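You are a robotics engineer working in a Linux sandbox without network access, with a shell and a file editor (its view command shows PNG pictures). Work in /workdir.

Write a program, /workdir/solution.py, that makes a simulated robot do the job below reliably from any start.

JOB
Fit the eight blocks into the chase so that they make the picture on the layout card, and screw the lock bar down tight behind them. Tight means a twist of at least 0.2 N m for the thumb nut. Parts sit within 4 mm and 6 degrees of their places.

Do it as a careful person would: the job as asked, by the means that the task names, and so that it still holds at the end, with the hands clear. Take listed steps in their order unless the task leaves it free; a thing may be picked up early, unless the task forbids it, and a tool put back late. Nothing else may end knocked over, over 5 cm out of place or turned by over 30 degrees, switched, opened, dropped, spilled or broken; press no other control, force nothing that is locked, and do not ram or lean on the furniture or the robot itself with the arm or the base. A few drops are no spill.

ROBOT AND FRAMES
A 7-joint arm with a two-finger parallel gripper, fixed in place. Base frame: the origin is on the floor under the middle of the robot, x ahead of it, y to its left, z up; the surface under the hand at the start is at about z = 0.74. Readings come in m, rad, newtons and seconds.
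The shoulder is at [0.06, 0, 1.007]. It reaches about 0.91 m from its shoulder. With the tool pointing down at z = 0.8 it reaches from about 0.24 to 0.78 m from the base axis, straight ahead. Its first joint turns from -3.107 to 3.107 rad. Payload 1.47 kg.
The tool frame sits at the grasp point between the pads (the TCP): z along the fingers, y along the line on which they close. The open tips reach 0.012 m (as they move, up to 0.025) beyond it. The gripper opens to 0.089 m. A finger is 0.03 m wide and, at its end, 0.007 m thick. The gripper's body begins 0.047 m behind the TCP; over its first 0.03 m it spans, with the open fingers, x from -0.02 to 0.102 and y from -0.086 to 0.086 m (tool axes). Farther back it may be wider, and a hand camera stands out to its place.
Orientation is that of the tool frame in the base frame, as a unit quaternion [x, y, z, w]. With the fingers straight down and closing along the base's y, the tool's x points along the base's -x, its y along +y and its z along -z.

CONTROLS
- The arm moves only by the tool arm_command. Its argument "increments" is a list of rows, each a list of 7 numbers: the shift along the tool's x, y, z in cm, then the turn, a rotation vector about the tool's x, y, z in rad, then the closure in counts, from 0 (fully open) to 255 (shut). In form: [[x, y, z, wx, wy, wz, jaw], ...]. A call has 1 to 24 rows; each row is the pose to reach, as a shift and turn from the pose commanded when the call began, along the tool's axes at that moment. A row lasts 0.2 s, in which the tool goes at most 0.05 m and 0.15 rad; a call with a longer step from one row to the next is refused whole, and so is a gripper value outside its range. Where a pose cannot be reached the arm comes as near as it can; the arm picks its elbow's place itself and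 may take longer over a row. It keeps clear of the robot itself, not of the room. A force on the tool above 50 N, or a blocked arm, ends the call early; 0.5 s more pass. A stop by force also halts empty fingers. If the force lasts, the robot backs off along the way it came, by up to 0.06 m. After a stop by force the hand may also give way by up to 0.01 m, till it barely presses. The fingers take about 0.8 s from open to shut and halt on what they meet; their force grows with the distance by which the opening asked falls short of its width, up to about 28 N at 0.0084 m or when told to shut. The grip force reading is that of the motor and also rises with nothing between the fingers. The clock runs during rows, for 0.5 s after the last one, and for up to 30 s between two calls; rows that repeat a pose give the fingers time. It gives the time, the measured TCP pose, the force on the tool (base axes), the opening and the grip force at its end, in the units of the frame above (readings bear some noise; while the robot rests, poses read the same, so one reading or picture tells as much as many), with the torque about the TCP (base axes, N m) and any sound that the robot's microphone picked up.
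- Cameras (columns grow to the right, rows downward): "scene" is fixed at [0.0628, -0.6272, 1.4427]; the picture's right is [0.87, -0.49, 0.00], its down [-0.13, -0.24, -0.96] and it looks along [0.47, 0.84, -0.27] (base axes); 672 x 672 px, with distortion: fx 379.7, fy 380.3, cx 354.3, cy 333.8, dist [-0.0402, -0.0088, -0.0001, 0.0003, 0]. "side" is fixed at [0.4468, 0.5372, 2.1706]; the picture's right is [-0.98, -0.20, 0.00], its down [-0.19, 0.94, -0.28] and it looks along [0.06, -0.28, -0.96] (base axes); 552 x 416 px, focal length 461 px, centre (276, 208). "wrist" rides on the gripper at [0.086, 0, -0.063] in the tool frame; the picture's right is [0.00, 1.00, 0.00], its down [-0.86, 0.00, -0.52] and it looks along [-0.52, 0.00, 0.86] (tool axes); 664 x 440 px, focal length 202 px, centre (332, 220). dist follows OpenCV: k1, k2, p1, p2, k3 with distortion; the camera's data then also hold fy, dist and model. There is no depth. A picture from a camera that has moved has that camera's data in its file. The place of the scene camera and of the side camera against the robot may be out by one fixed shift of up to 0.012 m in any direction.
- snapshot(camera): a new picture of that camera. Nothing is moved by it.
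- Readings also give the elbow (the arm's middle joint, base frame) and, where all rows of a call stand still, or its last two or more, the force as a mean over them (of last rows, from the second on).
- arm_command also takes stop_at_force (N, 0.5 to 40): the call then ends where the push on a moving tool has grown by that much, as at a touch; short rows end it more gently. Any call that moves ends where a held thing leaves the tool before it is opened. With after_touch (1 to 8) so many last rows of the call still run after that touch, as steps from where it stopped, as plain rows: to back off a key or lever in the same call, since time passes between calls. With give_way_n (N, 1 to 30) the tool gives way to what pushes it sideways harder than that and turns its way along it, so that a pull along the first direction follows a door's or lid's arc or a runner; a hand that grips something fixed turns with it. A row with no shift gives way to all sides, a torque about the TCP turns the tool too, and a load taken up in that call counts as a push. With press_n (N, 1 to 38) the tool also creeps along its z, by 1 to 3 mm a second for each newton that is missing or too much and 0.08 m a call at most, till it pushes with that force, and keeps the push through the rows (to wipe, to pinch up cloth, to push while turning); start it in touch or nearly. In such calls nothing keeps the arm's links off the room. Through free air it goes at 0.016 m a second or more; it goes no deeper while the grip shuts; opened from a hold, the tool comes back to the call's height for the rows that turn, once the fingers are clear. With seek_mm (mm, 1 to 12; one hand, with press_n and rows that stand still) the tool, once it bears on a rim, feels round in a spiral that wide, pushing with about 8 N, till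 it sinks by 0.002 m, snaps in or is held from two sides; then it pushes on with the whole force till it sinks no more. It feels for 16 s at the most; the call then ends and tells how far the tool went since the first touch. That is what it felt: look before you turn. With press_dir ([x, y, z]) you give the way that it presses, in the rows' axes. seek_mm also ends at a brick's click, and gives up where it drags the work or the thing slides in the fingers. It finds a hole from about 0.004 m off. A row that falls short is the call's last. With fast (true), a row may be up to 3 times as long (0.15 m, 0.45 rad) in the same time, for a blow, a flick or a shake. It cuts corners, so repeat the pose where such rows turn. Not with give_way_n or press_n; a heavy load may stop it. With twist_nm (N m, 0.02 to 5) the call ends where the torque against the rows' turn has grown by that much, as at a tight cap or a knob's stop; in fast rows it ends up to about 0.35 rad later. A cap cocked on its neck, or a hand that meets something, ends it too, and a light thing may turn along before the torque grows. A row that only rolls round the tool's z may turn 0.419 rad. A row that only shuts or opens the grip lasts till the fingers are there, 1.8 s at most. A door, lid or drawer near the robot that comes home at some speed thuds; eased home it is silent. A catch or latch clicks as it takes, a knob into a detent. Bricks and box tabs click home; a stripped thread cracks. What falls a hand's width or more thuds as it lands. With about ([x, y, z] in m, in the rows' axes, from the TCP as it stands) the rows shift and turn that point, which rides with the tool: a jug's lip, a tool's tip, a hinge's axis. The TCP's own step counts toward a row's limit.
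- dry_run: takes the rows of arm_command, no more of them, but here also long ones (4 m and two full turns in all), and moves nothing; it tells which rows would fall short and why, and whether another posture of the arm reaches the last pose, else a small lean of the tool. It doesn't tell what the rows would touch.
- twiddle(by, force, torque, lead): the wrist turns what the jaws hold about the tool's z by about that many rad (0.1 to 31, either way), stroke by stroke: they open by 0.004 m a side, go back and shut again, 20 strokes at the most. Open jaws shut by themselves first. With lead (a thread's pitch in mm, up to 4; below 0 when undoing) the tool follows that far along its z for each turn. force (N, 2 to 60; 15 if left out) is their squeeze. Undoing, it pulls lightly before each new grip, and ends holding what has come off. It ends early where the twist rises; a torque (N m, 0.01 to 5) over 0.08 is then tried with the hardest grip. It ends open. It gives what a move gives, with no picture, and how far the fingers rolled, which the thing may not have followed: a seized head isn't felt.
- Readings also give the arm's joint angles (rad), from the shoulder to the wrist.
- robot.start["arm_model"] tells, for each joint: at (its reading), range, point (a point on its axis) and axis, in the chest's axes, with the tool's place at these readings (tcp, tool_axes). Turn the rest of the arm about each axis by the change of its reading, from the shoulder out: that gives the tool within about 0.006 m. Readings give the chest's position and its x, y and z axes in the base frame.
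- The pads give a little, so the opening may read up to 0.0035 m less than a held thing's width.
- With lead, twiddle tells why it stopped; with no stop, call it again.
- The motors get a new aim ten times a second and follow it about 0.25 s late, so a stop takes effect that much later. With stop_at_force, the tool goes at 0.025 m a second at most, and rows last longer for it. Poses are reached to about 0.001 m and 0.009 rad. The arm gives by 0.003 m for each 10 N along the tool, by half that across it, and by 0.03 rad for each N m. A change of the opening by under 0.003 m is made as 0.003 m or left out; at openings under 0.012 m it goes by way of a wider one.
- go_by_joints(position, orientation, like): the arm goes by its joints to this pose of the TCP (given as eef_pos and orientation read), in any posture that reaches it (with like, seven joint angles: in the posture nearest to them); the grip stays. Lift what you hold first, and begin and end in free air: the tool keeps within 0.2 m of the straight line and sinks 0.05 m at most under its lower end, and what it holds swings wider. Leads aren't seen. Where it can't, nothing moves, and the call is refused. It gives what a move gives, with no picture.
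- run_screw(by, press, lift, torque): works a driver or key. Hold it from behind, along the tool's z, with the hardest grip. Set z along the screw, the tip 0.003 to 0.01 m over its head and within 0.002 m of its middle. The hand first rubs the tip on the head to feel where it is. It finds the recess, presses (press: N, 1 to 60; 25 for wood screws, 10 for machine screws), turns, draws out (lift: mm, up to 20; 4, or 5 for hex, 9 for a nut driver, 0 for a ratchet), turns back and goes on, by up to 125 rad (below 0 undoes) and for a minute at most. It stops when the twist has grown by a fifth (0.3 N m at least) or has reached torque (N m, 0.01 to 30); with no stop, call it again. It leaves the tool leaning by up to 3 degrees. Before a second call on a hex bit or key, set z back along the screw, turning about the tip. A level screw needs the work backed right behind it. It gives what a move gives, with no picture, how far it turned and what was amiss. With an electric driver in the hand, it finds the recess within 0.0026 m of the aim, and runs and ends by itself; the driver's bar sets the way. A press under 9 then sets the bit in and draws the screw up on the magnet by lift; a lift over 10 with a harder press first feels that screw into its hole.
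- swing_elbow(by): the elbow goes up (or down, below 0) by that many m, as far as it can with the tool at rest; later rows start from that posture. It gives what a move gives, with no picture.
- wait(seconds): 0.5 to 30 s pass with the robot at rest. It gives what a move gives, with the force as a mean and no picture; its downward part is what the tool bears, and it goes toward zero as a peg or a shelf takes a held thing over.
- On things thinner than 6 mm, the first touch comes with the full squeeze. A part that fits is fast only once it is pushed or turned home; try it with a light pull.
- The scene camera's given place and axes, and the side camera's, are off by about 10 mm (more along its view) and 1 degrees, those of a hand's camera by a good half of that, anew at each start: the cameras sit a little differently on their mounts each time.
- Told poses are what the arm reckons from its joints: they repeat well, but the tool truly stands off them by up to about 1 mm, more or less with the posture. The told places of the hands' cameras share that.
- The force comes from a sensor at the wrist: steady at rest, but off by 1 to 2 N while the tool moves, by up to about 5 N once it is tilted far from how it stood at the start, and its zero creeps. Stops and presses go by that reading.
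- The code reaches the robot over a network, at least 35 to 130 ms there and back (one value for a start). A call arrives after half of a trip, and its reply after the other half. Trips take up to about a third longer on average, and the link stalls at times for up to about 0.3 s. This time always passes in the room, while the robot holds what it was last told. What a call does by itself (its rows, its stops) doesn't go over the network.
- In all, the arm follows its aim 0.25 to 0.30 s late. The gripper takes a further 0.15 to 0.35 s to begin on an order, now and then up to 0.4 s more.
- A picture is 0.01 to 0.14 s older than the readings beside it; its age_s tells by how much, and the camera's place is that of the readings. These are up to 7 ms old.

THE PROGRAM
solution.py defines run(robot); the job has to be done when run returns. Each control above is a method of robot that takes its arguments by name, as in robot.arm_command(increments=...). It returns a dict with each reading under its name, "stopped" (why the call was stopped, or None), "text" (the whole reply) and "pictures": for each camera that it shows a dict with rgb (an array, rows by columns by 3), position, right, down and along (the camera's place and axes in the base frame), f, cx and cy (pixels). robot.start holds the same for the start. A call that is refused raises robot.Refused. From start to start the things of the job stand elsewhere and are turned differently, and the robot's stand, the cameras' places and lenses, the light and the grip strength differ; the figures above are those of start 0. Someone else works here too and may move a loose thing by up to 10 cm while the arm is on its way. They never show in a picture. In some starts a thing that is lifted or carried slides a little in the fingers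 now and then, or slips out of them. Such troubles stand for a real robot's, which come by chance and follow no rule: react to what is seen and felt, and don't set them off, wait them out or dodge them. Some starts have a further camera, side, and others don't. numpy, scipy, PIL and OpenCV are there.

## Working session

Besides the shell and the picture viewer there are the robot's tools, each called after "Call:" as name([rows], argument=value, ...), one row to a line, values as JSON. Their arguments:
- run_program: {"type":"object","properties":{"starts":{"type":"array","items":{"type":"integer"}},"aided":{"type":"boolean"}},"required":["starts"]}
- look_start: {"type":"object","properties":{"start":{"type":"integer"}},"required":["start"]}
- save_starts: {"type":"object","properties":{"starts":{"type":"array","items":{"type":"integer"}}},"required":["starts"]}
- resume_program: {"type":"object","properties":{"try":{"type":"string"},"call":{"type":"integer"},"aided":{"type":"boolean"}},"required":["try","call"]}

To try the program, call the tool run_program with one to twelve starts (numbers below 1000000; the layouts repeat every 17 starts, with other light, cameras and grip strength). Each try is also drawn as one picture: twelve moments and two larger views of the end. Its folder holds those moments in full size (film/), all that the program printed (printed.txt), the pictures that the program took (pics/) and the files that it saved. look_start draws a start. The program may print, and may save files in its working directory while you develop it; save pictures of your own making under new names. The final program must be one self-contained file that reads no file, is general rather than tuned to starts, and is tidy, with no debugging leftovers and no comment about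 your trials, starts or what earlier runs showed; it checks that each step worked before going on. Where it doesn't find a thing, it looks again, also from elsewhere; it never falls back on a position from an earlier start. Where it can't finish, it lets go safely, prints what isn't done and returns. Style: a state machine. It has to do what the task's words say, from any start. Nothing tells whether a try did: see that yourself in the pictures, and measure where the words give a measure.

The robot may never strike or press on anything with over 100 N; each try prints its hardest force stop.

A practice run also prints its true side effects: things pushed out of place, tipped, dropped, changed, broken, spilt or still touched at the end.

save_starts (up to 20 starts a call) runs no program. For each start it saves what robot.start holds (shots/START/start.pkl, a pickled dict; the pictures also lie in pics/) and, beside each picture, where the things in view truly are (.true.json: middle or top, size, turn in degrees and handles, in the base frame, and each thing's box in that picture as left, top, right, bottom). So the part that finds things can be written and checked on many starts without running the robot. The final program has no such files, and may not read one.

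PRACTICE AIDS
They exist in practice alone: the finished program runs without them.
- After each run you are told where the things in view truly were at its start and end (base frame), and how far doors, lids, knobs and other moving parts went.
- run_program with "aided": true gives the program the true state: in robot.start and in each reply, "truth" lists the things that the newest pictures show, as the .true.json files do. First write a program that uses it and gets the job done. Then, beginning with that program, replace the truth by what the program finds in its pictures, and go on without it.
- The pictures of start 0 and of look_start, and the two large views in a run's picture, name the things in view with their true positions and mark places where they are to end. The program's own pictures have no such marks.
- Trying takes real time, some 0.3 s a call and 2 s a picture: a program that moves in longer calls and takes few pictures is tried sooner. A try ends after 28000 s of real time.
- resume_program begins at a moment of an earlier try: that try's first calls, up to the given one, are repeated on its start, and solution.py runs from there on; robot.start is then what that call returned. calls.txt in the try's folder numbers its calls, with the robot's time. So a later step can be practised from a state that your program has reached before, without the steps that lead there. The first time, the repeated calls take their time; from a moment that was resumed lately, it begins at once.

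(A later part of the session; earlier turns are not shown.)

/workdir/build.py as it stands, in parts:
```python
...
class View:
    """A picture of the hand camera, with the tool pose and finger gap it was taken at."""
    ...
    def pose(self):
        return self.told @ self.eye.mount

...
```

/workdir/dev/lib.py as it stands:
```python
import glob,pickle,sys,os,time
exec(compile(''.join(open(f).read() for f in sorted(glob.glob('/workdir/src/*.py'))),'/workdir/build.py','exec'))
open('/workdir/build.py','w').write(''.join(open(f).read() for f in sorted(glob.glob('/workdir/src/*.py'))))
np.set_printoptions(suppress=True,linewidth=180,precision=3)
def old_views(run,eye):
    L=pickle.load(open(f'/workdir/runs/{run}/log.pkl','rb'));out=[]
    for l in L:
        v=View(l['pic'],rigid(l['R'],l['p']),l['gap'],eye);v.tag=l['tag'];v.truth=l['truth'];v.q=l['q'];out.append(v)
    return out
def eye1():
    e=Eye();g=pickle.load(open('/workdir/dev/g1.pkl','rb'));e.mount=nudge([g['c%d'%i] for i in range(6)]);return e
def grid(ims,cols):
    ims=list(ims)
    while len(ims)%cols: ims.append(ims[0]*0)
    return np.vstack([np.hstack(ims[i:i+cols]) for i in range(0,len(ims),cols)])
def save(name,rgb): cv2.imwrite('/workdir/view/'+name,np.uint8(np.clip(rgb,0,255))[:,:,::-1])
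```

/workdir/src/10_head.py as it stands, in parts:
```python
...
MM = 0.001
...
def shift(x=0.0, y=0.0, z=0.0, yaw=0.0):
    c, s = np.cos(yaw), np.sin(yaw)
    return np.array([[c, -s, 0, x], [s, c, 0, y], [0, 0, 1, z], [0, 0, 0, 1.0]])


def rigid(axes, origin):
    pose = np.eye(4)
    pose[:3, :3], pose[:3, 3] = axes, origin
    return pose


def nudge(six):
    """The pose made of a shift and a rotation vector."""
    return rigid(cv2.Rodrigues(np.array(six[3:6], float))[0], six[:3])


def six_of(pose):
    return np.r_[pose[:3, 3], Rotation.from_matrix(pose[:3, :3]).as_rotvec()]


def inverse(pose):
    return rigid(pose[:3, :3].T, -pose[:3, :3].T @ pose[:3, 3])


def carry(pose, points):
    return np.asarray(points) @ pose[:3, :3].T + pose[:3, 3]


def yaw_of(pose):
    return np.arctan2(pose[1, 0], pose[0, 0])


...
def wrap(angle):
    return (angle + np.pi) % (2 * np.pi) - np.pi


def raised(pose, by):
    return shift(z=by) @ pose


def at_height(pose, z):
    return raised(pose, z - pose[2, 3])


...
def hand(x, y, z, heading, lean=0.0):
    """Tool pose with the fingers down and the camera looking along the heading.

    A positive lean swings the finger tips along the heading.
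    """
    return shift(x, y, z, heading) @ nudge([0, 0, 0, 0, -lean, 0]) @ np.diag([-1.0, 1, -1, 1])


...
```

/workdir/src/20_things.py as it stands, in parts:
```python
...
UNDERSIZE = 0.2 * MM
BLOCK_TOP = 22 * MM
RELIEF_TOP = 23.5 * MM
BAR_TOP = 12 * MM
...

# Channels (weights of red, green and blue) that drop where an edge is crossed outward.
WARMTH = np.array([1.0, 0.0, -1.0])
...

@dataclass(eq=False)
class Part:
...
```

View /workdir/view/a.png

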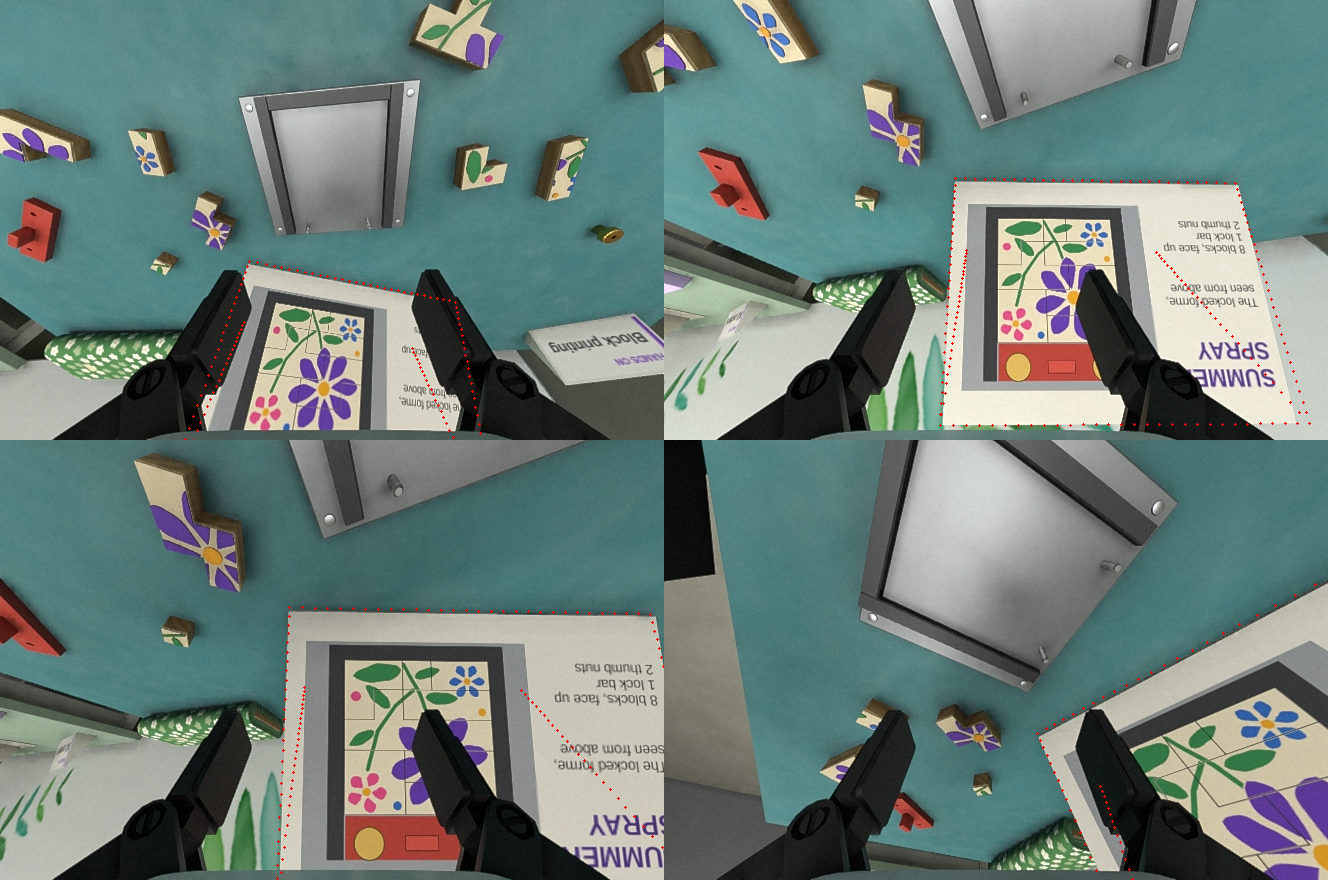

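```bash
cd /workdir/dev; python3 - <<'E'
from lib import *
import json
for s in range(17):
    st=pickle.load(open(f'../shots/{s}/start.pkl','rb'))
    z={t['foot_top_z'][0] for f in glob.glob(f'../shots/{s}/pics/*.true.json') for t in json.load(open(f))['things']}
    print(s,st['eef_pos'],st['orientation'],np.round(st['joint angles'],2),z,st['chest position'],st['finger_gap'],st['pictures']['wrist']['f'],st['pictures']['wrist']['rgb'].shape,np.round(st['pictures']['scene']['position'],2))
print(st['arm_model']); print(st.keys())
E
cat /workdir/runs/005_start1/printed.txt | tail -30 | cut -c1-400
```

```text
0 [0.4259, 0.3223, 1.0604] [-0.001, 1.0, 0.0, 0.0] [ 0.69  0.03  0.04  1.74  0.    1.37 -2.42] {0.74} [0.0002, -0.0001, 1.0071] 0.0887 202.2 (440, 664, 3) [ 0.06 -0.63  1.44]
1 [0.4645, 0.2069, 1.0759] [0.0, 1.0, 0.0, 0.0] [ 0.47 -0.08  0.    1.82  0.    1.4  -2.67] {0.74} [0.0001, 0.0001, 1.0071] 0.0888 202.2 (440, 664, 3) [ 0.23 -0.48  1.29]
2 [0.4115, 0.0964, 1.0664] [0.001, 1.0, 0.0, 0.0] [ 1.43 -0.68 -0.83  2.11 -0.48  1.53 -2.4 ] {0.74} [-0.0001, 0.0002, 1.0071] 0.0888 202.2 (440, 664, 3) [ 0.23 -0.48  1.28]
3 [0.4609, 0.0396, 1.0192] [0.0, 1.0, 0.0, 0.0] [ 1.56 -0.79 -1.09  2.1  -0.68  1.5  -2.45] {0.74} [0.0, 0.0001, 1.007] 0.0888 202.2 (440, 664, 3) [0.4  0.49 1.44]
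4 [0.4789, -0.0445, 1.0781] [0.001, 1.0, -0.002, 0.0] [ 1.43 -0.7  -1.09  1.89 -0.61  1.61 -2.72] {0.74} [-0.0, 0.0001, 1.0071] 0.0888 202.2 (440, 664, 3) [ 0.23 -0.48  1.3 ]
5 [0.4491, -0.2892, 1.002] [0.0, 1.0, 0.0, 0.001] [-0.58  0.03 -0.06  1.91  0.    1.21  2.5 ] {0.74} [-0.0, 0.0001, 1.0071] 0.0887 202.2 (440, 664, 3) [0.23 0.63 1.29]
6 [0.1029, 0.3758, 1.0662] [0.0, 1.0, 0.0, 0.0] [ 1.45 -0.34  0.    2.1   0.    1.38 -1.68] {0.74} [0.0001, -0.0, 1.0072] 0.0888 202.2 (440, 664, 3) [0.4  0.64 1.44]
7 [0.4323, -0.1345, 1.0902] [0.0, 1.0, 0.0, 0.0] [-0.72 -0.3   0.31  1.97  0.09  1.45  2.71] {0.74} [0.0001, -0.0001, 1.0071] 0.0888 202.2 (440, 664, 3) [0.05 0.63 1.45]
8 [0.4018, 0.2266, 1.0367] [0.0, 1.0, 0.0, 0.0] [ 0.9  -0.24 -0.28  2.08 -0.07  1.29 -2.49] {0.74} [-0.0002, -0.0001, 1.007] 0.0888 202.2 (440, 664, 3) [ 0.07 -0.63  1.3 ]
9 [0.3301, 0.3816, 1.0445] [0.0, 1.0, -0.001, 0.0] [ 0.93 -0.04  0.02  1.86  0.    1.32 -2.19] {0.74} [-0.0001, 0.0001, 1.007] 0.0888 202.2 (440, 664, 3) [ 0.41 -0.48  1.45]
10 [0.4604, 0.0857, 1.0564] [-0.001, 1.0, 0.0, 0.0] [ 1.57 -0.61 -1.04  2.   -0.52  1.5  -2.47] {0.74} [0.0001, 0.0001, 1.0068] 0.0888 202.2 (440, 664, 3) [0.06 0.63 1.45]
11 [0.4147, -0.0326, 1.0224] [0.001, 1.0, 0.0, 0.001] [ 1.28 -0.94 -0.94  2.23 -0.71  1.59 -2.55] {0.74} [0.0, -0.0, 1.007] 0.0887 202.2 (440, 664, 3) [0.07 0.49 1.27]
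12 [0.4359, -0.1567, 1.0411] [-0.001, 1.0, 0.0, 0.0] [-1.85 -0.74  1.07  2.04  0.63  1.52  2.19] {0.74} [-0.0, -0.0001, 1.0071] 0.0889 202.2 (440, 664, 3) [0.23 0.49 1.45]
13 [0.4515, 0.0467, 1.0267] [0.0, 1.0, 0.0, 0.0] [ 1.49 -0.74 -1.03  2.12 -0.61  1.48 -2.48] {0.74} [-0.0, 0.0, 1.0069] 0.0889 202.2 (440, 664, 3) [ 0.4  -0.63  1.29]
14 [0.4507, 0.0896, 1.0791] [0.0, 1.0, 0.0, 0.0] [ 1.55 -0.61 -0.98  1.96 -0.5   1.55 -2.46] {0.74} [-0.0, 0.0001, 1.007] 0.0888 202.2 (440, 664, 3) [0.07 0.64 1.27]
15 [0.4137, 0.3393, 1.063] [-0.003, 1.0, 0.0, 0.002] [ 0.74  0.03  0.03  1.73 -0.    1.38 -2.38] {0.74} [-0.0, 0.0002, 1.0068] 0.0888 202.2 (440, 664, 3) [0.4  0.64 1.29]
16 [0.4107, 0.3037, 1.047] [0.0, 1.0, 0.001, 0.0] [ 0.71 -0.05  0.    1.87  0.    1.32 -2.43] {0.74} [0.0001, -0.0, 1.0071] 0.0888 202.2 (440, 664, 3) [ 0.4  -0.62  1.3 ]
{'at': [0.71, -0.05463, 0.00244, 1.87274, 0.00175, 1.32209, -2.42897], 'range': [[-3.05433, 3.05433], [-2.02458, 2.05949], [-3.05433, 3.05433], [-0.05236, 3.15905], [-3.05433, 3.05433], [-1.65806, 3.10669], [-3.05433, 3.05433]], 'point': [[0.06, 0.0, 0.0], [0.06, 0.0, 0.0], [0.0479, -0.0104, 0.2926], [0.0875, 0.0238, 0.2954], [0.3532, 0.2533, 0.2867], [0.3532, 0.2533, 0.2867], [0.4108, 0.3032, 0.1898]], 'axis': [[0.0, 0.0, 1.0], [-0.6518, 0.7584, 0.0], [-0.0414, -0.0356, 0.9985], [-0.6537, 0.7568, -0.0001], [0.7338, 0.6338, -0.2449], [-0.6534, 0.757, 0.0015], [0.0, 0.0021, -1.0]], 'slides': [False, False, False, False, False, False, False], 'tcp': [0.4108, 0.3035, 0.04], 'tool_axes': [[-1.0, 0.0006, 0.0], [0.0006, 1.0, 0.0021], [0.0, 0.0021, -1.0]]}
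dict_keys(['stopped', 'text', 'clock', 'eef_pos', 'orientation', 'force', 'moment', 'finger_gap', 'gripper_force', 'joint angles', 'elbow', 'chest position', 'chest axes', 'pictures', 'arm_model'])
move [0.348  0.0515 0.81  ] err mm [-0.62  0.74  0.3 ] deg [ 0.16  0.01 -0.22] None F [-0.2, 0.0, 0.5] gap 0.0 t 81.7 q [-0.497, -0.386, 0.764, 2.847, 0.459, 0.628, 1.342] []
move [0.51   0.0188 0.8   ] err mm [ 0.6  -0.79 -1.  ] deg [-0.24 -0.09 -0.06] None F [-0.2, 0.3, 0.2] gap 0.0 t 83.5 q [-0.693, 0.298, 0.728, 2.297, -0.325, 0.651, 1.766] []
move [0.51   0.0188 0.765 ] err mm [ 0.1  -0.79 33.2 ] deg [-0.24 -0.09 -0.06] stopped in row 2: the force on the tool changed by as much as was asked; the commanded pose now lies on the row's line, as far along as the tool got F [-0.4, 0.0, 0.7] gap 0.0 t 85.4 q [-0.691, 0.298, 0.724, 2.299, -0.325, 0.648, 1.768] []
TOUCH 0.045 0.152 255 [0.5101, 0.018, 0.7982] [-0.4, 0.0, 0.7] stopped in row 2: the force on the tool changed by as much as was asked; the commanded pose now lies on the row's line, as far along as the tool got
[0.5101, 0.018, 0.7982] [-0.4, 0.1, 0.5]
move [0.51   0.0188 0.81  ] err mm [-0.2   0.51 -0.2 ] deg [-0.24 -0.09 -0.22] None F [-0.3, 0.1, 0.4] gap 0.0 t 87.4 q [-0.703, 0.264, 0.745, 2.299, -0.286, 0.672, 1.742] []
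move [0.4248 0.0574 0.8   ] err mm [0.61 0.03 0.1 ] deg [0.16 0.17 0.43] None F [-0.5, -0.6, -0.1] gap 0.0 t 88.9 q [-0.698, -0.01, 0.857, 2.608, 0.007, 0.538, 1.653] []
0.02 [0.4253, 0.0575, 0.8] [0.731, -0.682, 0.002, 0.001] [-0.698, -0.01, 0.857, 2.608, 0.007, 0.539, 1.653]
0.02 [0.4253, 0.0575, 0.8] [0.731, -0.682, 0.002, 0.001] [-0.698, -0.01, 0.857, 2.608, 0.007, 0.539, 1.653]
0.02 [0.4253, 0.0575, 0.8] [0.731, -0.682, 0.002, 0.001] [-0.698, -0.01, 0.857, 2.608, 0.007, 0.539, 1.653]
0.02 [0.4254, 0.056, 0.7998] [0.731, -0.682, 0.002, 0.001] [-0.7, -0.01, 0.855, 2.608, 0.007, 0.539, 1.649]
0.02 [0.4254, 0.0562, 0.7998] [0.731, -0.682, 0.002, 0.001] [-0.7, -0.01, 0.855, 2.608, 0.007, 0.539, 1.649]
0.02 [0.4254, 0.0562, 0.7998] [0.731, -0.682, 0.002, 0.001] [-0.7, -0.01, 0.855, 2.608, 0.007, 0.539, 1.649]
0.02 [0.4254, 0.0562, 0.7998] [0.731, -0.682, 0.002, 0.001] [-0.7, -0.01, 0.855, 2.608, 0.007, 0.539, 1.649]
0.02 [0.4254, 0.0562, 0.7998] [0.731, -0.682, 0.002, 0.001] [-0.7, -0.01, 0.855, 2.608, 0.007, 0.539, 1.649]
-0.02 [0.4254, 0.0562, 0.7998] [0.731, -0.682, 0.002, 0.001] [-0.7, -0.01, 0.855, 2.608, 0.007, 0.539, 1.649]
-0.02 [0.4254, 0.0562, 0.7998] [0.731, -0.682, 0.002, 0.001] [-0.7, -0.01, 0.855, 2.608, 0.007, 0.539, 1.649]
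-0.02 [0.4254, 0.0562, 0.7998] [0.731, -0.682, 0.002, 0.001] [-0.7, -0.01, 0.855, 2.608, 0.007, 0.539, 1.649]
-0.02 [0.4254, 0.0562, 0.7998] [0.731, -0.682, 0.002, 0.001] [-0.7, -0.01, 0.855, 2.608, 0.007, 0.539, 1.649]
-0.02 [0.4254, 0.0562, 0.7998] [0.731, -0.682, 0.002, 0.001] [-0.7, -0.01, 0.855, 2.608, 0.007, 0.539, 1.649]
-0.02 [0.4252, 0.057, 0.8] [0.731, -0.682, 0.002, 0.001] [-0.698, -0.01, 0.855, 2.608, 0.007, 0.538, 1.653]
-0.02 [0.4252, 0.057, 0.7999] [0.731, -0.682, 0.002, 0.001] [-0.698, -0.01, 0.855, 2.608, 0.007, 0.538, 1.653]
-0.02 [0.4252, 0.057, 0.7999] [0.731, -0.682, 0.002, 0.001] [-0.698, -0.01, 0.855, 2.608, 0.007, 0.538, 1.653]
0.05 [0.4252, 0.057, 0.7999] [0.731, -0.682, 0.002, 0.001] [-0.698, -0.01, 0.855, 2.608, 0.007, 0.538, 1.653]
0.05 [0.426, 0.0564, 0.7998] [0.731, -0.682, 0.002, 0.001] [-0.698, -0.007, 0.855, 2.606, 0.002, 0.539, 1.655]
0.05 [0.4255, 0.0557, 0.7998] [0.731, -0.682, 0.002, 0.0] [-0.7, -0.01, 0.853, 2.608, 0.007, 0.538, 1.649]
0.05 [0.4255, 0.0558, 0.7997] [0.731, -0.682, 0.002, 0.001] [-0.7, -0.01, 0.853, 2.608, 0.007, 0.538, 1.649]
-0.1 [0.4255, 0.0558, 0.7997] [0.731, -0.682, 0.002, 0.001] [-0.7, -0.01, 0.853, 2.608, 0.007, 0.538, 1.649]
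-0.1 [0.4254, 0.0571, 0.8] [0.732, -0.681, 0.002, 0.001] [-0.696, -0.01, 0.855, 2.608, 0.007, 0.538, 1.653]
-0.1 [0.4253, 0.0588, 0.7997] [0.732, -0.681, 0.002, 0.001] [-0.695, -0.009, 0.857, 2.608, 0.005, 0.538, 1.658]
```

```bash
cd /workdir; python3 - <<'E'
s=open('src/20_things.py').read()
s=s.replace("BLOCK_TOP = 22 * MM\nRELIEF_TOP = 23.5 * MM","BLOCK_TOP = 21.9 * MM\nRELIEF_TOP = 23.3 * MM")
a=s.index("# Channels (weights");b=s.index("@dataclass(eq=False)")
s=s[:a]+'''# Its picture, in millimetres and degrees.
# Flower: ink, middle, radii of heart, petal root and petal tip, half width, petal directions.
FLOWERS = (("purple", (-17.1, 86.1), 7.1, 9.7, 42.8, 8.7,
            (14.5, 56.2, 103.4, 147.4, 188.7, 236.0, 278.7, 322.7)),
           ("pink", (46, 112), 3.5, 4.6, 16.9, 5.1, (26.6, 103.4, 174.6, 242.9, 317.5)),
           ("blue", (-45, 18), 3.0, 4.2, 15.9, 3.8, (2.0, 58.4, 121.2, 179.6, 241.0, 299.7)))
DOTS = (("blue", (20, 123), 3.5), ("orange", (-57, 45), 3.5), ("pink", (55, 32), 4.5))
LEAVES = (((-35.2, 33.6), (-6.4, 32.6), 5.6), ((-20.3, 7.3), (3.1, 14.8), 4.4),
          ((12.2, 8.4), (56.7, 14.1), 8.2), ((24.7, 42.1), (45.5, 22.5), 5.4),
          ((39.1, 61.8), (60.3, 73.8), 4.7))
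STEMS = (((12.8, 2.2), (-0.9, 27.4), (-7.1, 45.2)),
         ((2.8, 25.0), (20.3, 40.0), (35.9, 61.8), (45.3, 95.2)))
PETAL = ((0, 0.06), (0.25, 0.57), (0.5, 0.96), (0.68, 0.98), (0.82, 0.81), (0.93, 0.52), (1, 0.07))
LEAF = ((0, 0.12), (0.15, 0.68), (0.32, 0.93), (0.5, 1), (0.68, 0.96), (0.85, 0.67), (1, 0.13))

PAINTS = {"table": (70, 120, 120), "cream": (205, 190, 152), "wood": (90, 72, 45),
          "purple": (88, 52, 140), "pink": (215, 75, 120), "blue": (55, 100, 170),
          "green": (62, 135, 80), "orange": (205, 140, 40), "red": (190, 65, 55),
          "steel": (160, 160, 160), "dark": (55, 55, 58), "paper": (185, 185, 170)}

# Channels (weights of red, green and blue) that drop where an edge is crossed outward.
WARMTH = np.array([1.0, 0.0, -1.0])
BRASS = np.array([1.3, 0.0, -0.6])
UNTEAL = np.array([1.0, -0.5, -0.5])
DARKNESS = -np.ones(3) / 3


def blade(root, tip, half_width, profile):
    """The anticlockwise outline of a petal, leaf or piece of stem."""
    axis = np.subtract(tip, root)
    along, width = np.array(profile).T[:, :, None]
    aside = width * half_width * np.array([-axis[1], axis[0]]) / np.linalg.norm(axis)
    return np.vstack([root + along * axis - aside, (root + along * axis + aside)[::-1]])


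def disc(middle, radius):
    return middle + radius * direction(np.arange(12) * np.pi / 6)


def make_picture():
    """The picture as (ink, outline in the chase frame) pairs."""
    shapes = [(ink, disc(middle, radius)) for ink, middle, radius in DOTS]
    for ink, middle, heart, root, tip, half_width, angles in FLOWERS:
        shapes.append(("orange", disc(middle, heart)))
        shapes += [(ink, blade(middle + root * way, middle + tip * way, half_width, PETAL))
                   for way in direction(np.radians(angles))]
    shapes += [("green", blade(*leaf, LEAF)) for leaf in LEAVES]
    shapes += [("green", blade(start, end, 1.6, ((0, 1), (1, 1))))
               for stem in STEMS for start, end in zip(stem, stem[1:])]
    return [(ink, outline * MM) for ink, outline in shapes]


PICTURE = make_picture()


'''+s[b:]
open('src/20_things.py','w').write(s)
s=open('src/10_head.py').read()
s=s.replace('''def raised(''','''def direction(angle):
    return np.stack([np.cos(angle), np.sin(angle)], -1)


def between(a, b, share):
    """The pose a share of the straight way from a to b."""
    return a @ nudge(share * six_of(inverse(a) @ b))


def raised(''')
open('src/10_head.py','w').write(s)
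E
cat > src/50_arm.py <<'E'


# --------------------------------------------------------------------------- the arm

class Chain:
    """The arm's kinematics, for postures that keep the elbow over the line to the hand."""

    def __init__(self, start):
        model = start["arm_model"]
        chest = rigid(np.array(start["chest axes"]).T, start["chest position"])
        self.at = np.array(model["at"])
        self.range = np.array(model["range"])
        self.points = carry(chest, model["point"])
        self.axes = np.array(model["axis"]) @ chest[:3, :3].T
        self.axes /= np.linalg.norm(self.axes, axis=1, keepdims=True)
        axes = Rotation.from_matrix(np.array(model["tool_axes"]).T).as_matrix()
        self.tool = chest @ rigid(axes, model["tcp"])
        self.shoulder = self.points[1]

    def polar(self, pose):
        """Distance and bearing of a pose from the shoulder."""
        x, y = pose[:2, 3] - self.shoulder[:2]
        return np.hypot(x, y), np.arctan2(y, x)

    def forward(self, joints):
        """The tool pose and the point and axis of each joint."""
        turns = Rotation.from_rotvec(self.axes * (joints - self.at)[:, None]).as_matrix()
        link, points, axes = np.eye(4), [], []
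        for turn, point, axis in zip(turns, self.points, self.axes):
            points.append(link[:3, :3] @ point + link[:3, 3])
            axes.append(link[:3, :3] @ axis)
            link = link @ rigid(turn, point - turn @ point)
        return link @ self.tool, np.array(points), np.array(axes)

    def solve(self, pose):
        """Joint angles that reach a pose well inside their ranges, or None."""
        bearing = self.polar(pose)[1]
        joints = np.array([bearing, 0.3, 0, 1.9, 0, 0.95, wrap(bearing - yaw_of(pose))])
        for _ in range(25):
            tool, points, axes = self.forward(joints)
            turn = cv2.Rodrigues(pose[:3, :3] @ tool[:3, :3].T)[0].ravel()
            error = np.r_[pose[:3, 3] - tool[:3, 3], 0.3 * turn]
            if np.abs(error).max() < 1e-4:
                joints[6] = wrap(joints[6])
                room = np.minimum(joints - self.range[:, 0], self.range[:, 1] - joints)
                return joints if room.min() > 0.1 and room[6] > 0.3 and joints[3] > 0.72 else None
            slopes = np.vstack([np.cross(axes, tool[:3, 3] - points).T, 0.3 * axes.T])
            slopes[:, 2] = 0
            step = slopes.T @ np.linalg.solve(slopes @ slopes.T + 1e-5 * np.eye(6), error)
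            joints = joints + step * min(1, 0.4 / np.abs(step).max())
        return None


JAW_GAPS = np.array([0, 7.9, 16.1, 22.8, 32.9, 43.9, 54.0, 67.9, 78.0, 88.8]) * MM
JAW_COUNTS = np.array([255, 230, 210, 190, 160, 130, 100, 60, 30, 0])


class Arm:
    """Moves in base-frame poses, on top of the robot's relative rows."""

    def __init__(self, robot):
        self.robot = robot
        self.chain = Chain(robot.start)
        self.note(robot.start)
        self.aim = self.tool
        self.jaw = int(np.interp(self.gap, JAW_GAPS, JAW_COUNTS))

    def note(self, reply):
        self.reply = reply
        self.tool = rigid(Rotation.from_quat(reply["orientation"]).as_matrix(), reply["eef_pos"])
        self.gap = reply["finger_gap"]
        self.joints = np.array(reply["joint angles"])
        self.force = np.array(reply["force"])

    def follow(self, poses, **options):
        """Go through poses, a row each. Tells whether the last one was reached."""
        for first in range(0, len(poses), 24):
            batch = np.array([self.aim] + list(poses[first:first + 24]))
            rows = [np.r_[six_of(inverse(self.aim) @ pose) * [100, 100, 100, 1, 1, 1]].tolist()
                    + [self.jaw] for pose in batch[1:]]
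            self.note(self.robot.arm_command(increments=rows, **options))
            if self.reply["stopped"]:
                self.aim = self.tool
                return False
            self.aim = between(batch[-1], self.tool, 0.2)
        return True

    def line(self, goal, step=0.02, **options):
        way = six_of(inverse(self.aim) @ goal)
        count = int(max(np.linalg.norm(way[:3]) / step, np.linalg.norm(way[3:]) / 0.12)) + 1
        return self.follow([between(self.aim, goal, (row + 1) / count) for row in range(count)],
                           **options)

    def feel(self, goal, force=3.0, step=2 * MM):
        """Move slowly toward a goal. Tells whether something was met on the way."""
        return not self.line(goal, step, stop_at_force=force)

    def settle(self, goal, tolerance=0.45 * MM):
        """Go to a goal in free air and trim away what the motors' steps leave over."""
        self.line(goal, 0.01)
        for _ in range(5):
            miss = six_of(inverse(self.tool) @ goal)
            if np.abs(miss * [1, 1, 0.6, 0.06, 0.06, 0.08]).max() < tolerance:
                return
            aim = self.aim @ nudge(0.7 * miss)
            self.follow([aim])
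            self.aim = aim

    def open_to(self, gap):
        self.jaw = int(round(np.interp(gap, JAW_GAPS, JAW_COUNTS)))
        self.work_fingers()

    def work_fingers(self):
        self.note(self.robot.arm_command(increments=[[0, 0, 0, 0, 0, 0, self.jaw]]))

    def jump(self, goal):
        """Go by the joints to a goal in free air, ending with the elbow up."""
        joints = self.chain.solve(goal)
        self.note(self.robot.go_by_joints(
            position=goal[:3, 3].tolist(), like=joints.tolist(),
            orientation=Rotation.from_matrix(goal[:3, :3]).as_quat().tolist()))
        self.aim = self.tool if self.reply["stopped"] else goal
        return not self.reply["stopped"]

    def snapshot(self, eye):
        return View(self.robot.snapshot(camera="wrist")["pictures"]["wrist"],
                    self.tool, self.gap, eye)
E
cat > dev/e4.py <<'E'

import pickle
def run(robot):
    arm=Arm(robot);eye=Eye();ch=arm.chain;log=[]
    def snap(tag):
        o=robot.snapshot(camera='wrist')
        log.append(dict(tag=tag,pic=dict(o['pictures']['wrist']),p=arm.tool[:3,3].copy(),R=arm.tool[:3,:3].copy(),truth=o.get('truth'),gap=arm.gap,q=arm.joints))
    def station(b,r=0.5,z=1.06,lean=-0.45):
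        return hand(*(ch.shoulder[:2]+r*direction(b)),z,b+np.pi,lean)
    def sweep(goal):
        a,b=ch.solve(arm.tool),ch.solve(goal)
        n=int(np.abs(a-b).max()/0.08)+2
        t0=arm.reply['clock']
        ok=arm.follow([ch.forward(a+(b-a)*k/n)[0] for k in range(1,n)]+[goal])
        print('sweep',ok,arm.reply['stopped'],np.round(arm.joints,2),np.round(arm.joints-b,2),np.round(six_of(inverse(goal)@arm.tool)*1000,1),round(arm.reply['clock']-t0,1))
    arm.line(at_height(arm.tool,1.08))
    b0=ch.polar(arm.tool)[1]
    arm.jump(station(b0,0.42,1.08));snap('first')
    B=[-0.7,-0.2,0.3,0.8,1.3]
    if b0>0.3:B=B[::-1]
    for b in B:
        sweep(station(b));snap('survey')
    T={}
    for l in log:
        for t in l['truth']: T[(t['name'],round(t['centre'][0],2),round(t['centre'][1],2))]=t
    T=[t for t in T.values() if t['name']!='layout card']
    T.sort(key=lambda t:np.arctan2(t['centre'][1],t['centre'][0]))
    rng=np.random.default_rng(int(abs(b0)*1e4))
    for t in T[::2]:
        c=np.array(t['centre'][:2]);r,b=ch.polar(shift(*c))
        if r>0.55: continue
        sweep(station(ch.polar(arm.tool)[1],0.38,1.0,0))
        h=b+np.pi+rng.choice([-1,1])*rng.uniform(1.2,2.5)
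        sweep(hand(*(ch.shoulder[:2]+0.38*direction(b)),0.9,h))
        sweep(hand(*c,0.84,h));snap(t['name'])
    pickle.dump(log,open('log.pkl','wb'))
E
cat src/*.py dev/e4.py > solution.py; python3 -c "import solution"
```

```text
(no output)
```

Call:
run_program(starts=[17,19,22], aided=true)

```text
start 17: the program ran to its end; ended at 30 s after 18 calls; force stops 0; side effects: none; picture: runs/007_start17/film.png
truly, at the start (base frame, m): hook block middle [0.611, 0.019, 0.752], turned 33.0 degrees; large square block middle [0.249, 0.435, 0.752], turned 43.0 degrees; zigzag block middle [0.636, 0.189, 0.752], turned 7.0 degrees; branch block middle [0.318, 0.321, 0.752], turned 92.0 degrees; long block middle [0.334, 0.568, 0.752], turned 135.0 degrees; corner block middle [0.396, 0.442, 0.752], turned 124.0 degrees; short block middle [0.593, 0.106, 0.752], turned -62.0 degrees; small square block middle [0.736, 0.133, 0.752], turned -120.0 degrees; lock bar middle [0.819, -0.151, 0.757], turned 135.0 degrees; thumb nut middle [0.45, 0.557, 0.751], turned 94.0 degrees; thumb nut middle [0.23, 0.544, 0.751], turned 162.0 degrees; layout card middle [0.733, 0.392, 0.873], turned -54.0 degrees
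truly, at the end (base frame, m): hook block middle [0.611, 0.019, 0.752], turned 33.0 degrees; large square block middle [0.249, 0.435, 0.752], turned 43.0 degrees; zigzag block middle [0.636, 0.189, 0.752], turned 7.0 degrees; branch block middle [0.318, 0.321, 0.752], turned 92.0 degrees; long block middle [0.334, 0.568, 0.752], turned 135.0 degrees; corner block middle [0.396, 0.442, 0.752], turned 124.0 degrees; short block middle [0.593, 0.106, 0.752], turned -62.0 degrees; small square block middle [0.736, 0.133, 0.752], turned -120.0 degrees; lock bar middle [0.819, -0.151, 0.757], turned 135.0 degrees; thumb nut middle [0.45, 0.557, 0.751], turned 94.0 degrees; thumb nut middle [0.23, 0.544, 0.751], turned 162.0 degrees; layout card middle [0.733, 0.392, 0.873], turned -54.0 degrees
sweep True None [ 0.85 -0.28  0.41  2.2   0.18  0.75 -0.13] [-0.45 -0.02  0.41 -0.    0.18  0.01 -0.13] [ 0.   0.   0.2 -2.6 -0.7  2.1] 3.4
sweep True None [ 0.58 -0.26  0.2   2.2   0.09  0.74 -0.07] [-0.22 -0.    0.2   0.    0.09 -0.   -0.07] [ 0.1 -0.5  0.6  2.3  1.9 -2.8] 2.3
sweep True None [ 0.31 -0.25 -0.01  2.2   0.    0.74  0.  ] [ 0.01  0.   -0.01 -0.    0.    0.   -0.  ] [ 0.   0.3  0.1  3.4 -2.6  2.2] 2.5
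sweep True None [ 0.04 -0.26 -0.22  2.2  -0.09  0.74  0.06] [ 0.24 -0.01 -0.22 -0.   -0.09  0.    0.06] [-0.   0.3 -0.1  4.4 -2.4  0.3] 2.4
sweep True None [-0.18 -0.29 -0.48  2.2  -0.21  0.76  0.15] [ 0.52 -0.03 -0.48 -0.   -0.21  0.01  0.15] [-0.1  0.6 -0.4  1.8  0.5 -2.2] 2.4
sweep True None [-0.19 -0.37 -0.45  2.27 -0.17  1.2   0.15] [ 0.51 -0.05 -0.45 -0.   -0.17  0.01  0.15] [-0.2 -0.3 -1.1  0.2  6.3 -0.8] 2.2
sweep True None [-0.03 -0.21  0.22  2.46  0.05  0.89  2.19] [-0.23 -0.    0.22 -0.01  0.05  0.   -0.04] [-0.4 -0.1  0.3 -0.4  4.5 -4.5] 7.1
sweep True None [ 0.01  0.4   0.21  1.9  -0.11  0.85  2.31] [-0.19  0.01  0.21 -0.01 -0.11  0.01  0.07] [-0.8 -1.1 -0.4  0.   0.   1. ] 2.4

start 19: the program ran to its end; ended at 39 s after 22 calls; force stops 0; side effects: none; picture: runs/007_start19/film.png
truly, at the start (base frame, m): hook block middle [0.574, 0.033, 0.752], turned -149.0 degrees; large square block middle [0.131, 0.481, 0.752], turned 44.0 degrees; zigzag block middle [0.599, 0.227, 0.752], turned 162.0 degrees; branch block middle [0.244, 0.365, 0.752], turned -46.0 degrees; long block middle [0.268, 0.563, 0.752], turned 8.0 degrees; corner block middle [0.335, 0.489, 0.752], turned 168.0 degrees; short block middle [0.496, 0.126, 0.752], turned -153.0 degrees; small square block middle [0.668, 0.15, 0.752], turned 52.0 degrees; lock bar middle [0.733, 0.069, 0.757], turned 124.0 degrees; thumb nut middle [0.348, 0.393, 0.751], turned 13.0 degrees; thumb nut middle [0.357, 0.6, 0.751], turned -168.0 degrees
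truly, at the end (base frame, m): hook block middle [0.574, 0.033, 0.752], turned -149.0 degrees; large square block middle [0.131, 0.481, 0.752], turned 44.0 degrees; zigzag block middle [0.599, 0.227, 0.752], turned 162.0 degrees; branch block middle [0.244, 0.365, 0.752], turned -46.0 degrees; long block middle [0.268, 0.563, 0.752], turned 8.0 degrees; corner block middle [0.335, 0.489, 0.752], turned 168.0 degrees; short block middle [0.496, 0.126, 0.752], turned -153.0 degrees; small square block middle [0.668, 0.15, 0.752], turned 52.0 degrees; lock bar middle [0.733, 0.069, 0.757], turned 124.0 degrees; thumb nut middle [0.348, 0.393, 0.751], turned 13.0 degrees; thumb nut middle [0.357, 0.6, 0.751], turned -168.0 degrees
sweep True None [ 0.89 -0.27  0.38  2.2   0.16  0.75 -0.11] [-0.41 -0.02  0.38 -0.    0.16  0.01 -0.11] [-0.5 -0.1  0.5 -2.  -3.6 -2.2] 3.1
sweep True None [ 0.61 -0.26  0.17  2.2   0.07  0.75 -0.05] [-0.19 -0.    0.17 -0.    0.07  0.01 -0.05] [ 0.1  0.4  0.2 -2.5 -4.1  0.7] 2.2
sweep True None [ 0.35 -0.25 -0.04  2.2  -0.01  0.74  0.01] [ 0.05  0.   -0.04  0.   -0.01  0.    0.01] [-0.7 -0.1  0.6  1.1 -1.   1.7] 2.3
sweep True None [ 0.12 -0.27 -0.3   2.21 -0.13  0.74  0.09] [ 0.32 -0.02 -0.3   0.   -0.13  0.    0.09] [-0.6  0.  -0.1 -0.6  2.1 -2.8] 2.3
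sweep True None [-0.16 -0.29 -0.5   2.2  -0.22  0.75  0.15] [ 0.54 -0.04 -0.5  -0.   -0.21  0.01  0.15] [-0.3 -0.6  0.6  5.  -1.   0.4] 2.2
sweep True None [-0.17 -0.36 -0.47  2.27 -0.18  1.21  0.16] [ 0.53 -0.04 -0.47 -0.   -0.17  0.01  0.16] [-0.7 -0.2  0.5 -0.7 -1.9  1.6] 2.1
sweep True None [ 0.03 -0.21  0.04  2.47  0.01  0.88  1.42] [-0.04 -0.    0.04  0.    0.01  0.   -0.01] [-0.7  0.4  0.   1.8 -4.1  4.5] 4.4
sweep True None [ 0.03  0.31  0.03  2.03 -0.01  0.8   1.44] [-0.03  0.    0.03 -0.01 -0.01  0.    0.01] [-0.2 -0.9  0.1  0.3 -2.8  1.7] 2.2
sweep True None [ 0.03 -0.32  0.03  2.27  0.01  1.19 -0.01] [-0.04  0.    0.03 -0.    0.01  0.   -0.01] [-0.2 -0.6  0.   0.   0.  -3.2] 4.4
sweep True None [ 1.   -0.23  0.42  2.47  0.12  0.89 -2.35] [-0.42 -0.02  0.42  0.    0.12  0.01 -0.09] [ 0.8 -0.3  0.4  2.5 -1.4 -1.8] 7.3
sweep True None [ 1.    0.25  0.43  2.14 -0.16  0.78 -2.15] [-0.42  0.02  0.43 -0.01 -0.15  0.01  0.11] [-0.4  0.7 -0.2  2.5 -1.4 -1.8] 2.0

start 22: the program ran to its end; ended at 44 s after 24 calls; force stops 0; side effects: none; picture: runs/007_start22/film.png
truly, at the start (base frame, m): hook block middle [0.547, -0.234, 0.752], turned 63.0 degrees; large square block middle [0.424, 0.438, 0.752], turned 25.0 degrees; zigzag block middle [0.672, -0.008, 0.752], turned 43.0 degrees; branch block middle [0.474, 0.262, 0.752], turned -86.0 degrees; long block middle [0.627, 0.417, 0.752], turned 164.0 degrees; corner block middle [0.68, 0.292, 0.752], turned 120.0 degrees; short block middle [0.477, -0.031, 0.752], turned 169.0 degrees; small square block middle [0.629, -0.145, 0.752], turned -177.0 degrees; lock bar middle [0.669, -0.319, 0.757], turned 37.0 degrees; thumb nut middle [0.553, 0.601, 0.751], turned 136.0 degrees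; thumb nut middle [0.361, 0.42, 0.751], turned -98.0 degrees
truly, at the end (base frame, m): hook block middle [0.547, -0.234, 0.752], turned 63.0 degrees; large square block middle [0.424, 0.438, 0.752], turned 25.0 degrees; zigzag block middle [0.672, -0.008, 0.752], turned 43.0 degrees; branch block middle [0.474, 0.262, 0.752], turned -86.0 degrees; long block middle [0.627, 0.417, 0.752], turned 164.0 degrees; corner block middle [0.68, 0.292, 0.752], turned 120.0 degrees; short block middle [0.477, -0.031, 0.752], turned 169.0 degrees; small square block middle [0.629, -0.145, 0.752], turned -177.0 degrees; lock bar middle [0.669, -0.319, 0.757], turned 37.0 degrees; thumb nut middle [0.553, 0.601, 0.751], turned 136.0 degrees; thumb nut middle [0.361, 0.42, 0.751], turned -98.0 degrees
sweep True None [-0.26 -0.28 -0.41  2.2  -0.18  0.76  0.13] [ 0.45 -0.02 -0.41 -0.   -0.18  0.02  0.13] [-0.5  0.1  0.4 -1.1 -5.3  1. ] 3.5
sweep True None [-0.   -0.26 -0.18  2.2  -0.08  0.74  0.06] [ 0.2  -0.   -0.18 -0.   -0.08  0.    0.06] [-0.  -0.2  0.3 -3.  -1.6 -3.4] 2.3
sweep True None [ 0.25 -0.26  0.05  2.21  0.01  0.74 -0.  ] [-0.05 -0.    0.05  0.    0.01 -0.   -0.  ] [-0.5 -0.3 -0.2 -7.6  1.8  1.7] 2.3
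sweep True None [ 0.5  -0.27  0.27  2.21  0.12  0.74 -0.08] [-0.3  -0.01  0.27  0.    0.11 -0.   -0.08] [ 0.  -0.7  0.1  0.4  5.6 -1.3] 2.5
sweep True None [ 0.76 -0.29  0.49  2.2   0.22  0.76 -0.16] [-0.54 -0.04  0.49 -0.01  0.22  0.02 -0.16] [-0.6 -1.1 -0.3  0.7 -4.  -1.6] 2.4
sweep True None [ 0.8  -0.36  0.44  2.27  0.16  1.2  -0.14] [-0.5  -0.04  0.44 -0.    0.16  0.01 -0.14] [-0.6 -0.4  0.  -4.   2.   2.4] 2.1
sweep True None [ 0.14 -0.23  0.41  2.47  0.12  0.89  1.79] [-0.42 -0.02  0.41 -0.    0.12  0.01 -0.1 ] [ 0.  -0.3  0.4 -2.5 -3.2 -3.5] 6.2
sweep True None [ 0.16  0.26  0.41  2.13 -0.14  0.78  1.99] [-0.4   0.02  0.41 -0.   -0.15  0.01  0.1 ] [-0.2 -0.   0.7 -1.2 -1.6 -5.1] 2.1
sweep True None [ 0.19 -0.35  0.33  2.28  0.12  1.19 -0.1 ] [-0.38 -0.03  0.33  0.    0.12  0.   -0.1 ] [-0.4 -0.1 -0.2  0.3  6.3  3. ] 6.4
sweep True None [ 0.69 -0.22  0.25  2.46  0.07  0.89 -2.38] [-0.26 -0.    0.25 -0.01  0.07  0.01 -0.05] [-0.2  0.7 -0.3 -0.1  2.   0.9] 7.4
sweep True None [ 0.7   0.33  0.26  2.02 -0.11  0.81 -2.24] [-0.24  0.01  0.26 -0.01 -0.11  0.01  0.08] [-0.6  0.1  0.  -0.3  4.   2.9] 2.2
```

```bash
cd /workdir; sed -i "s/^        print('sweep'.*$/        assert ok/" dev/e4.py; cat src/*.py dev/e4.py > solution.py
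```

```text
(no output)
```

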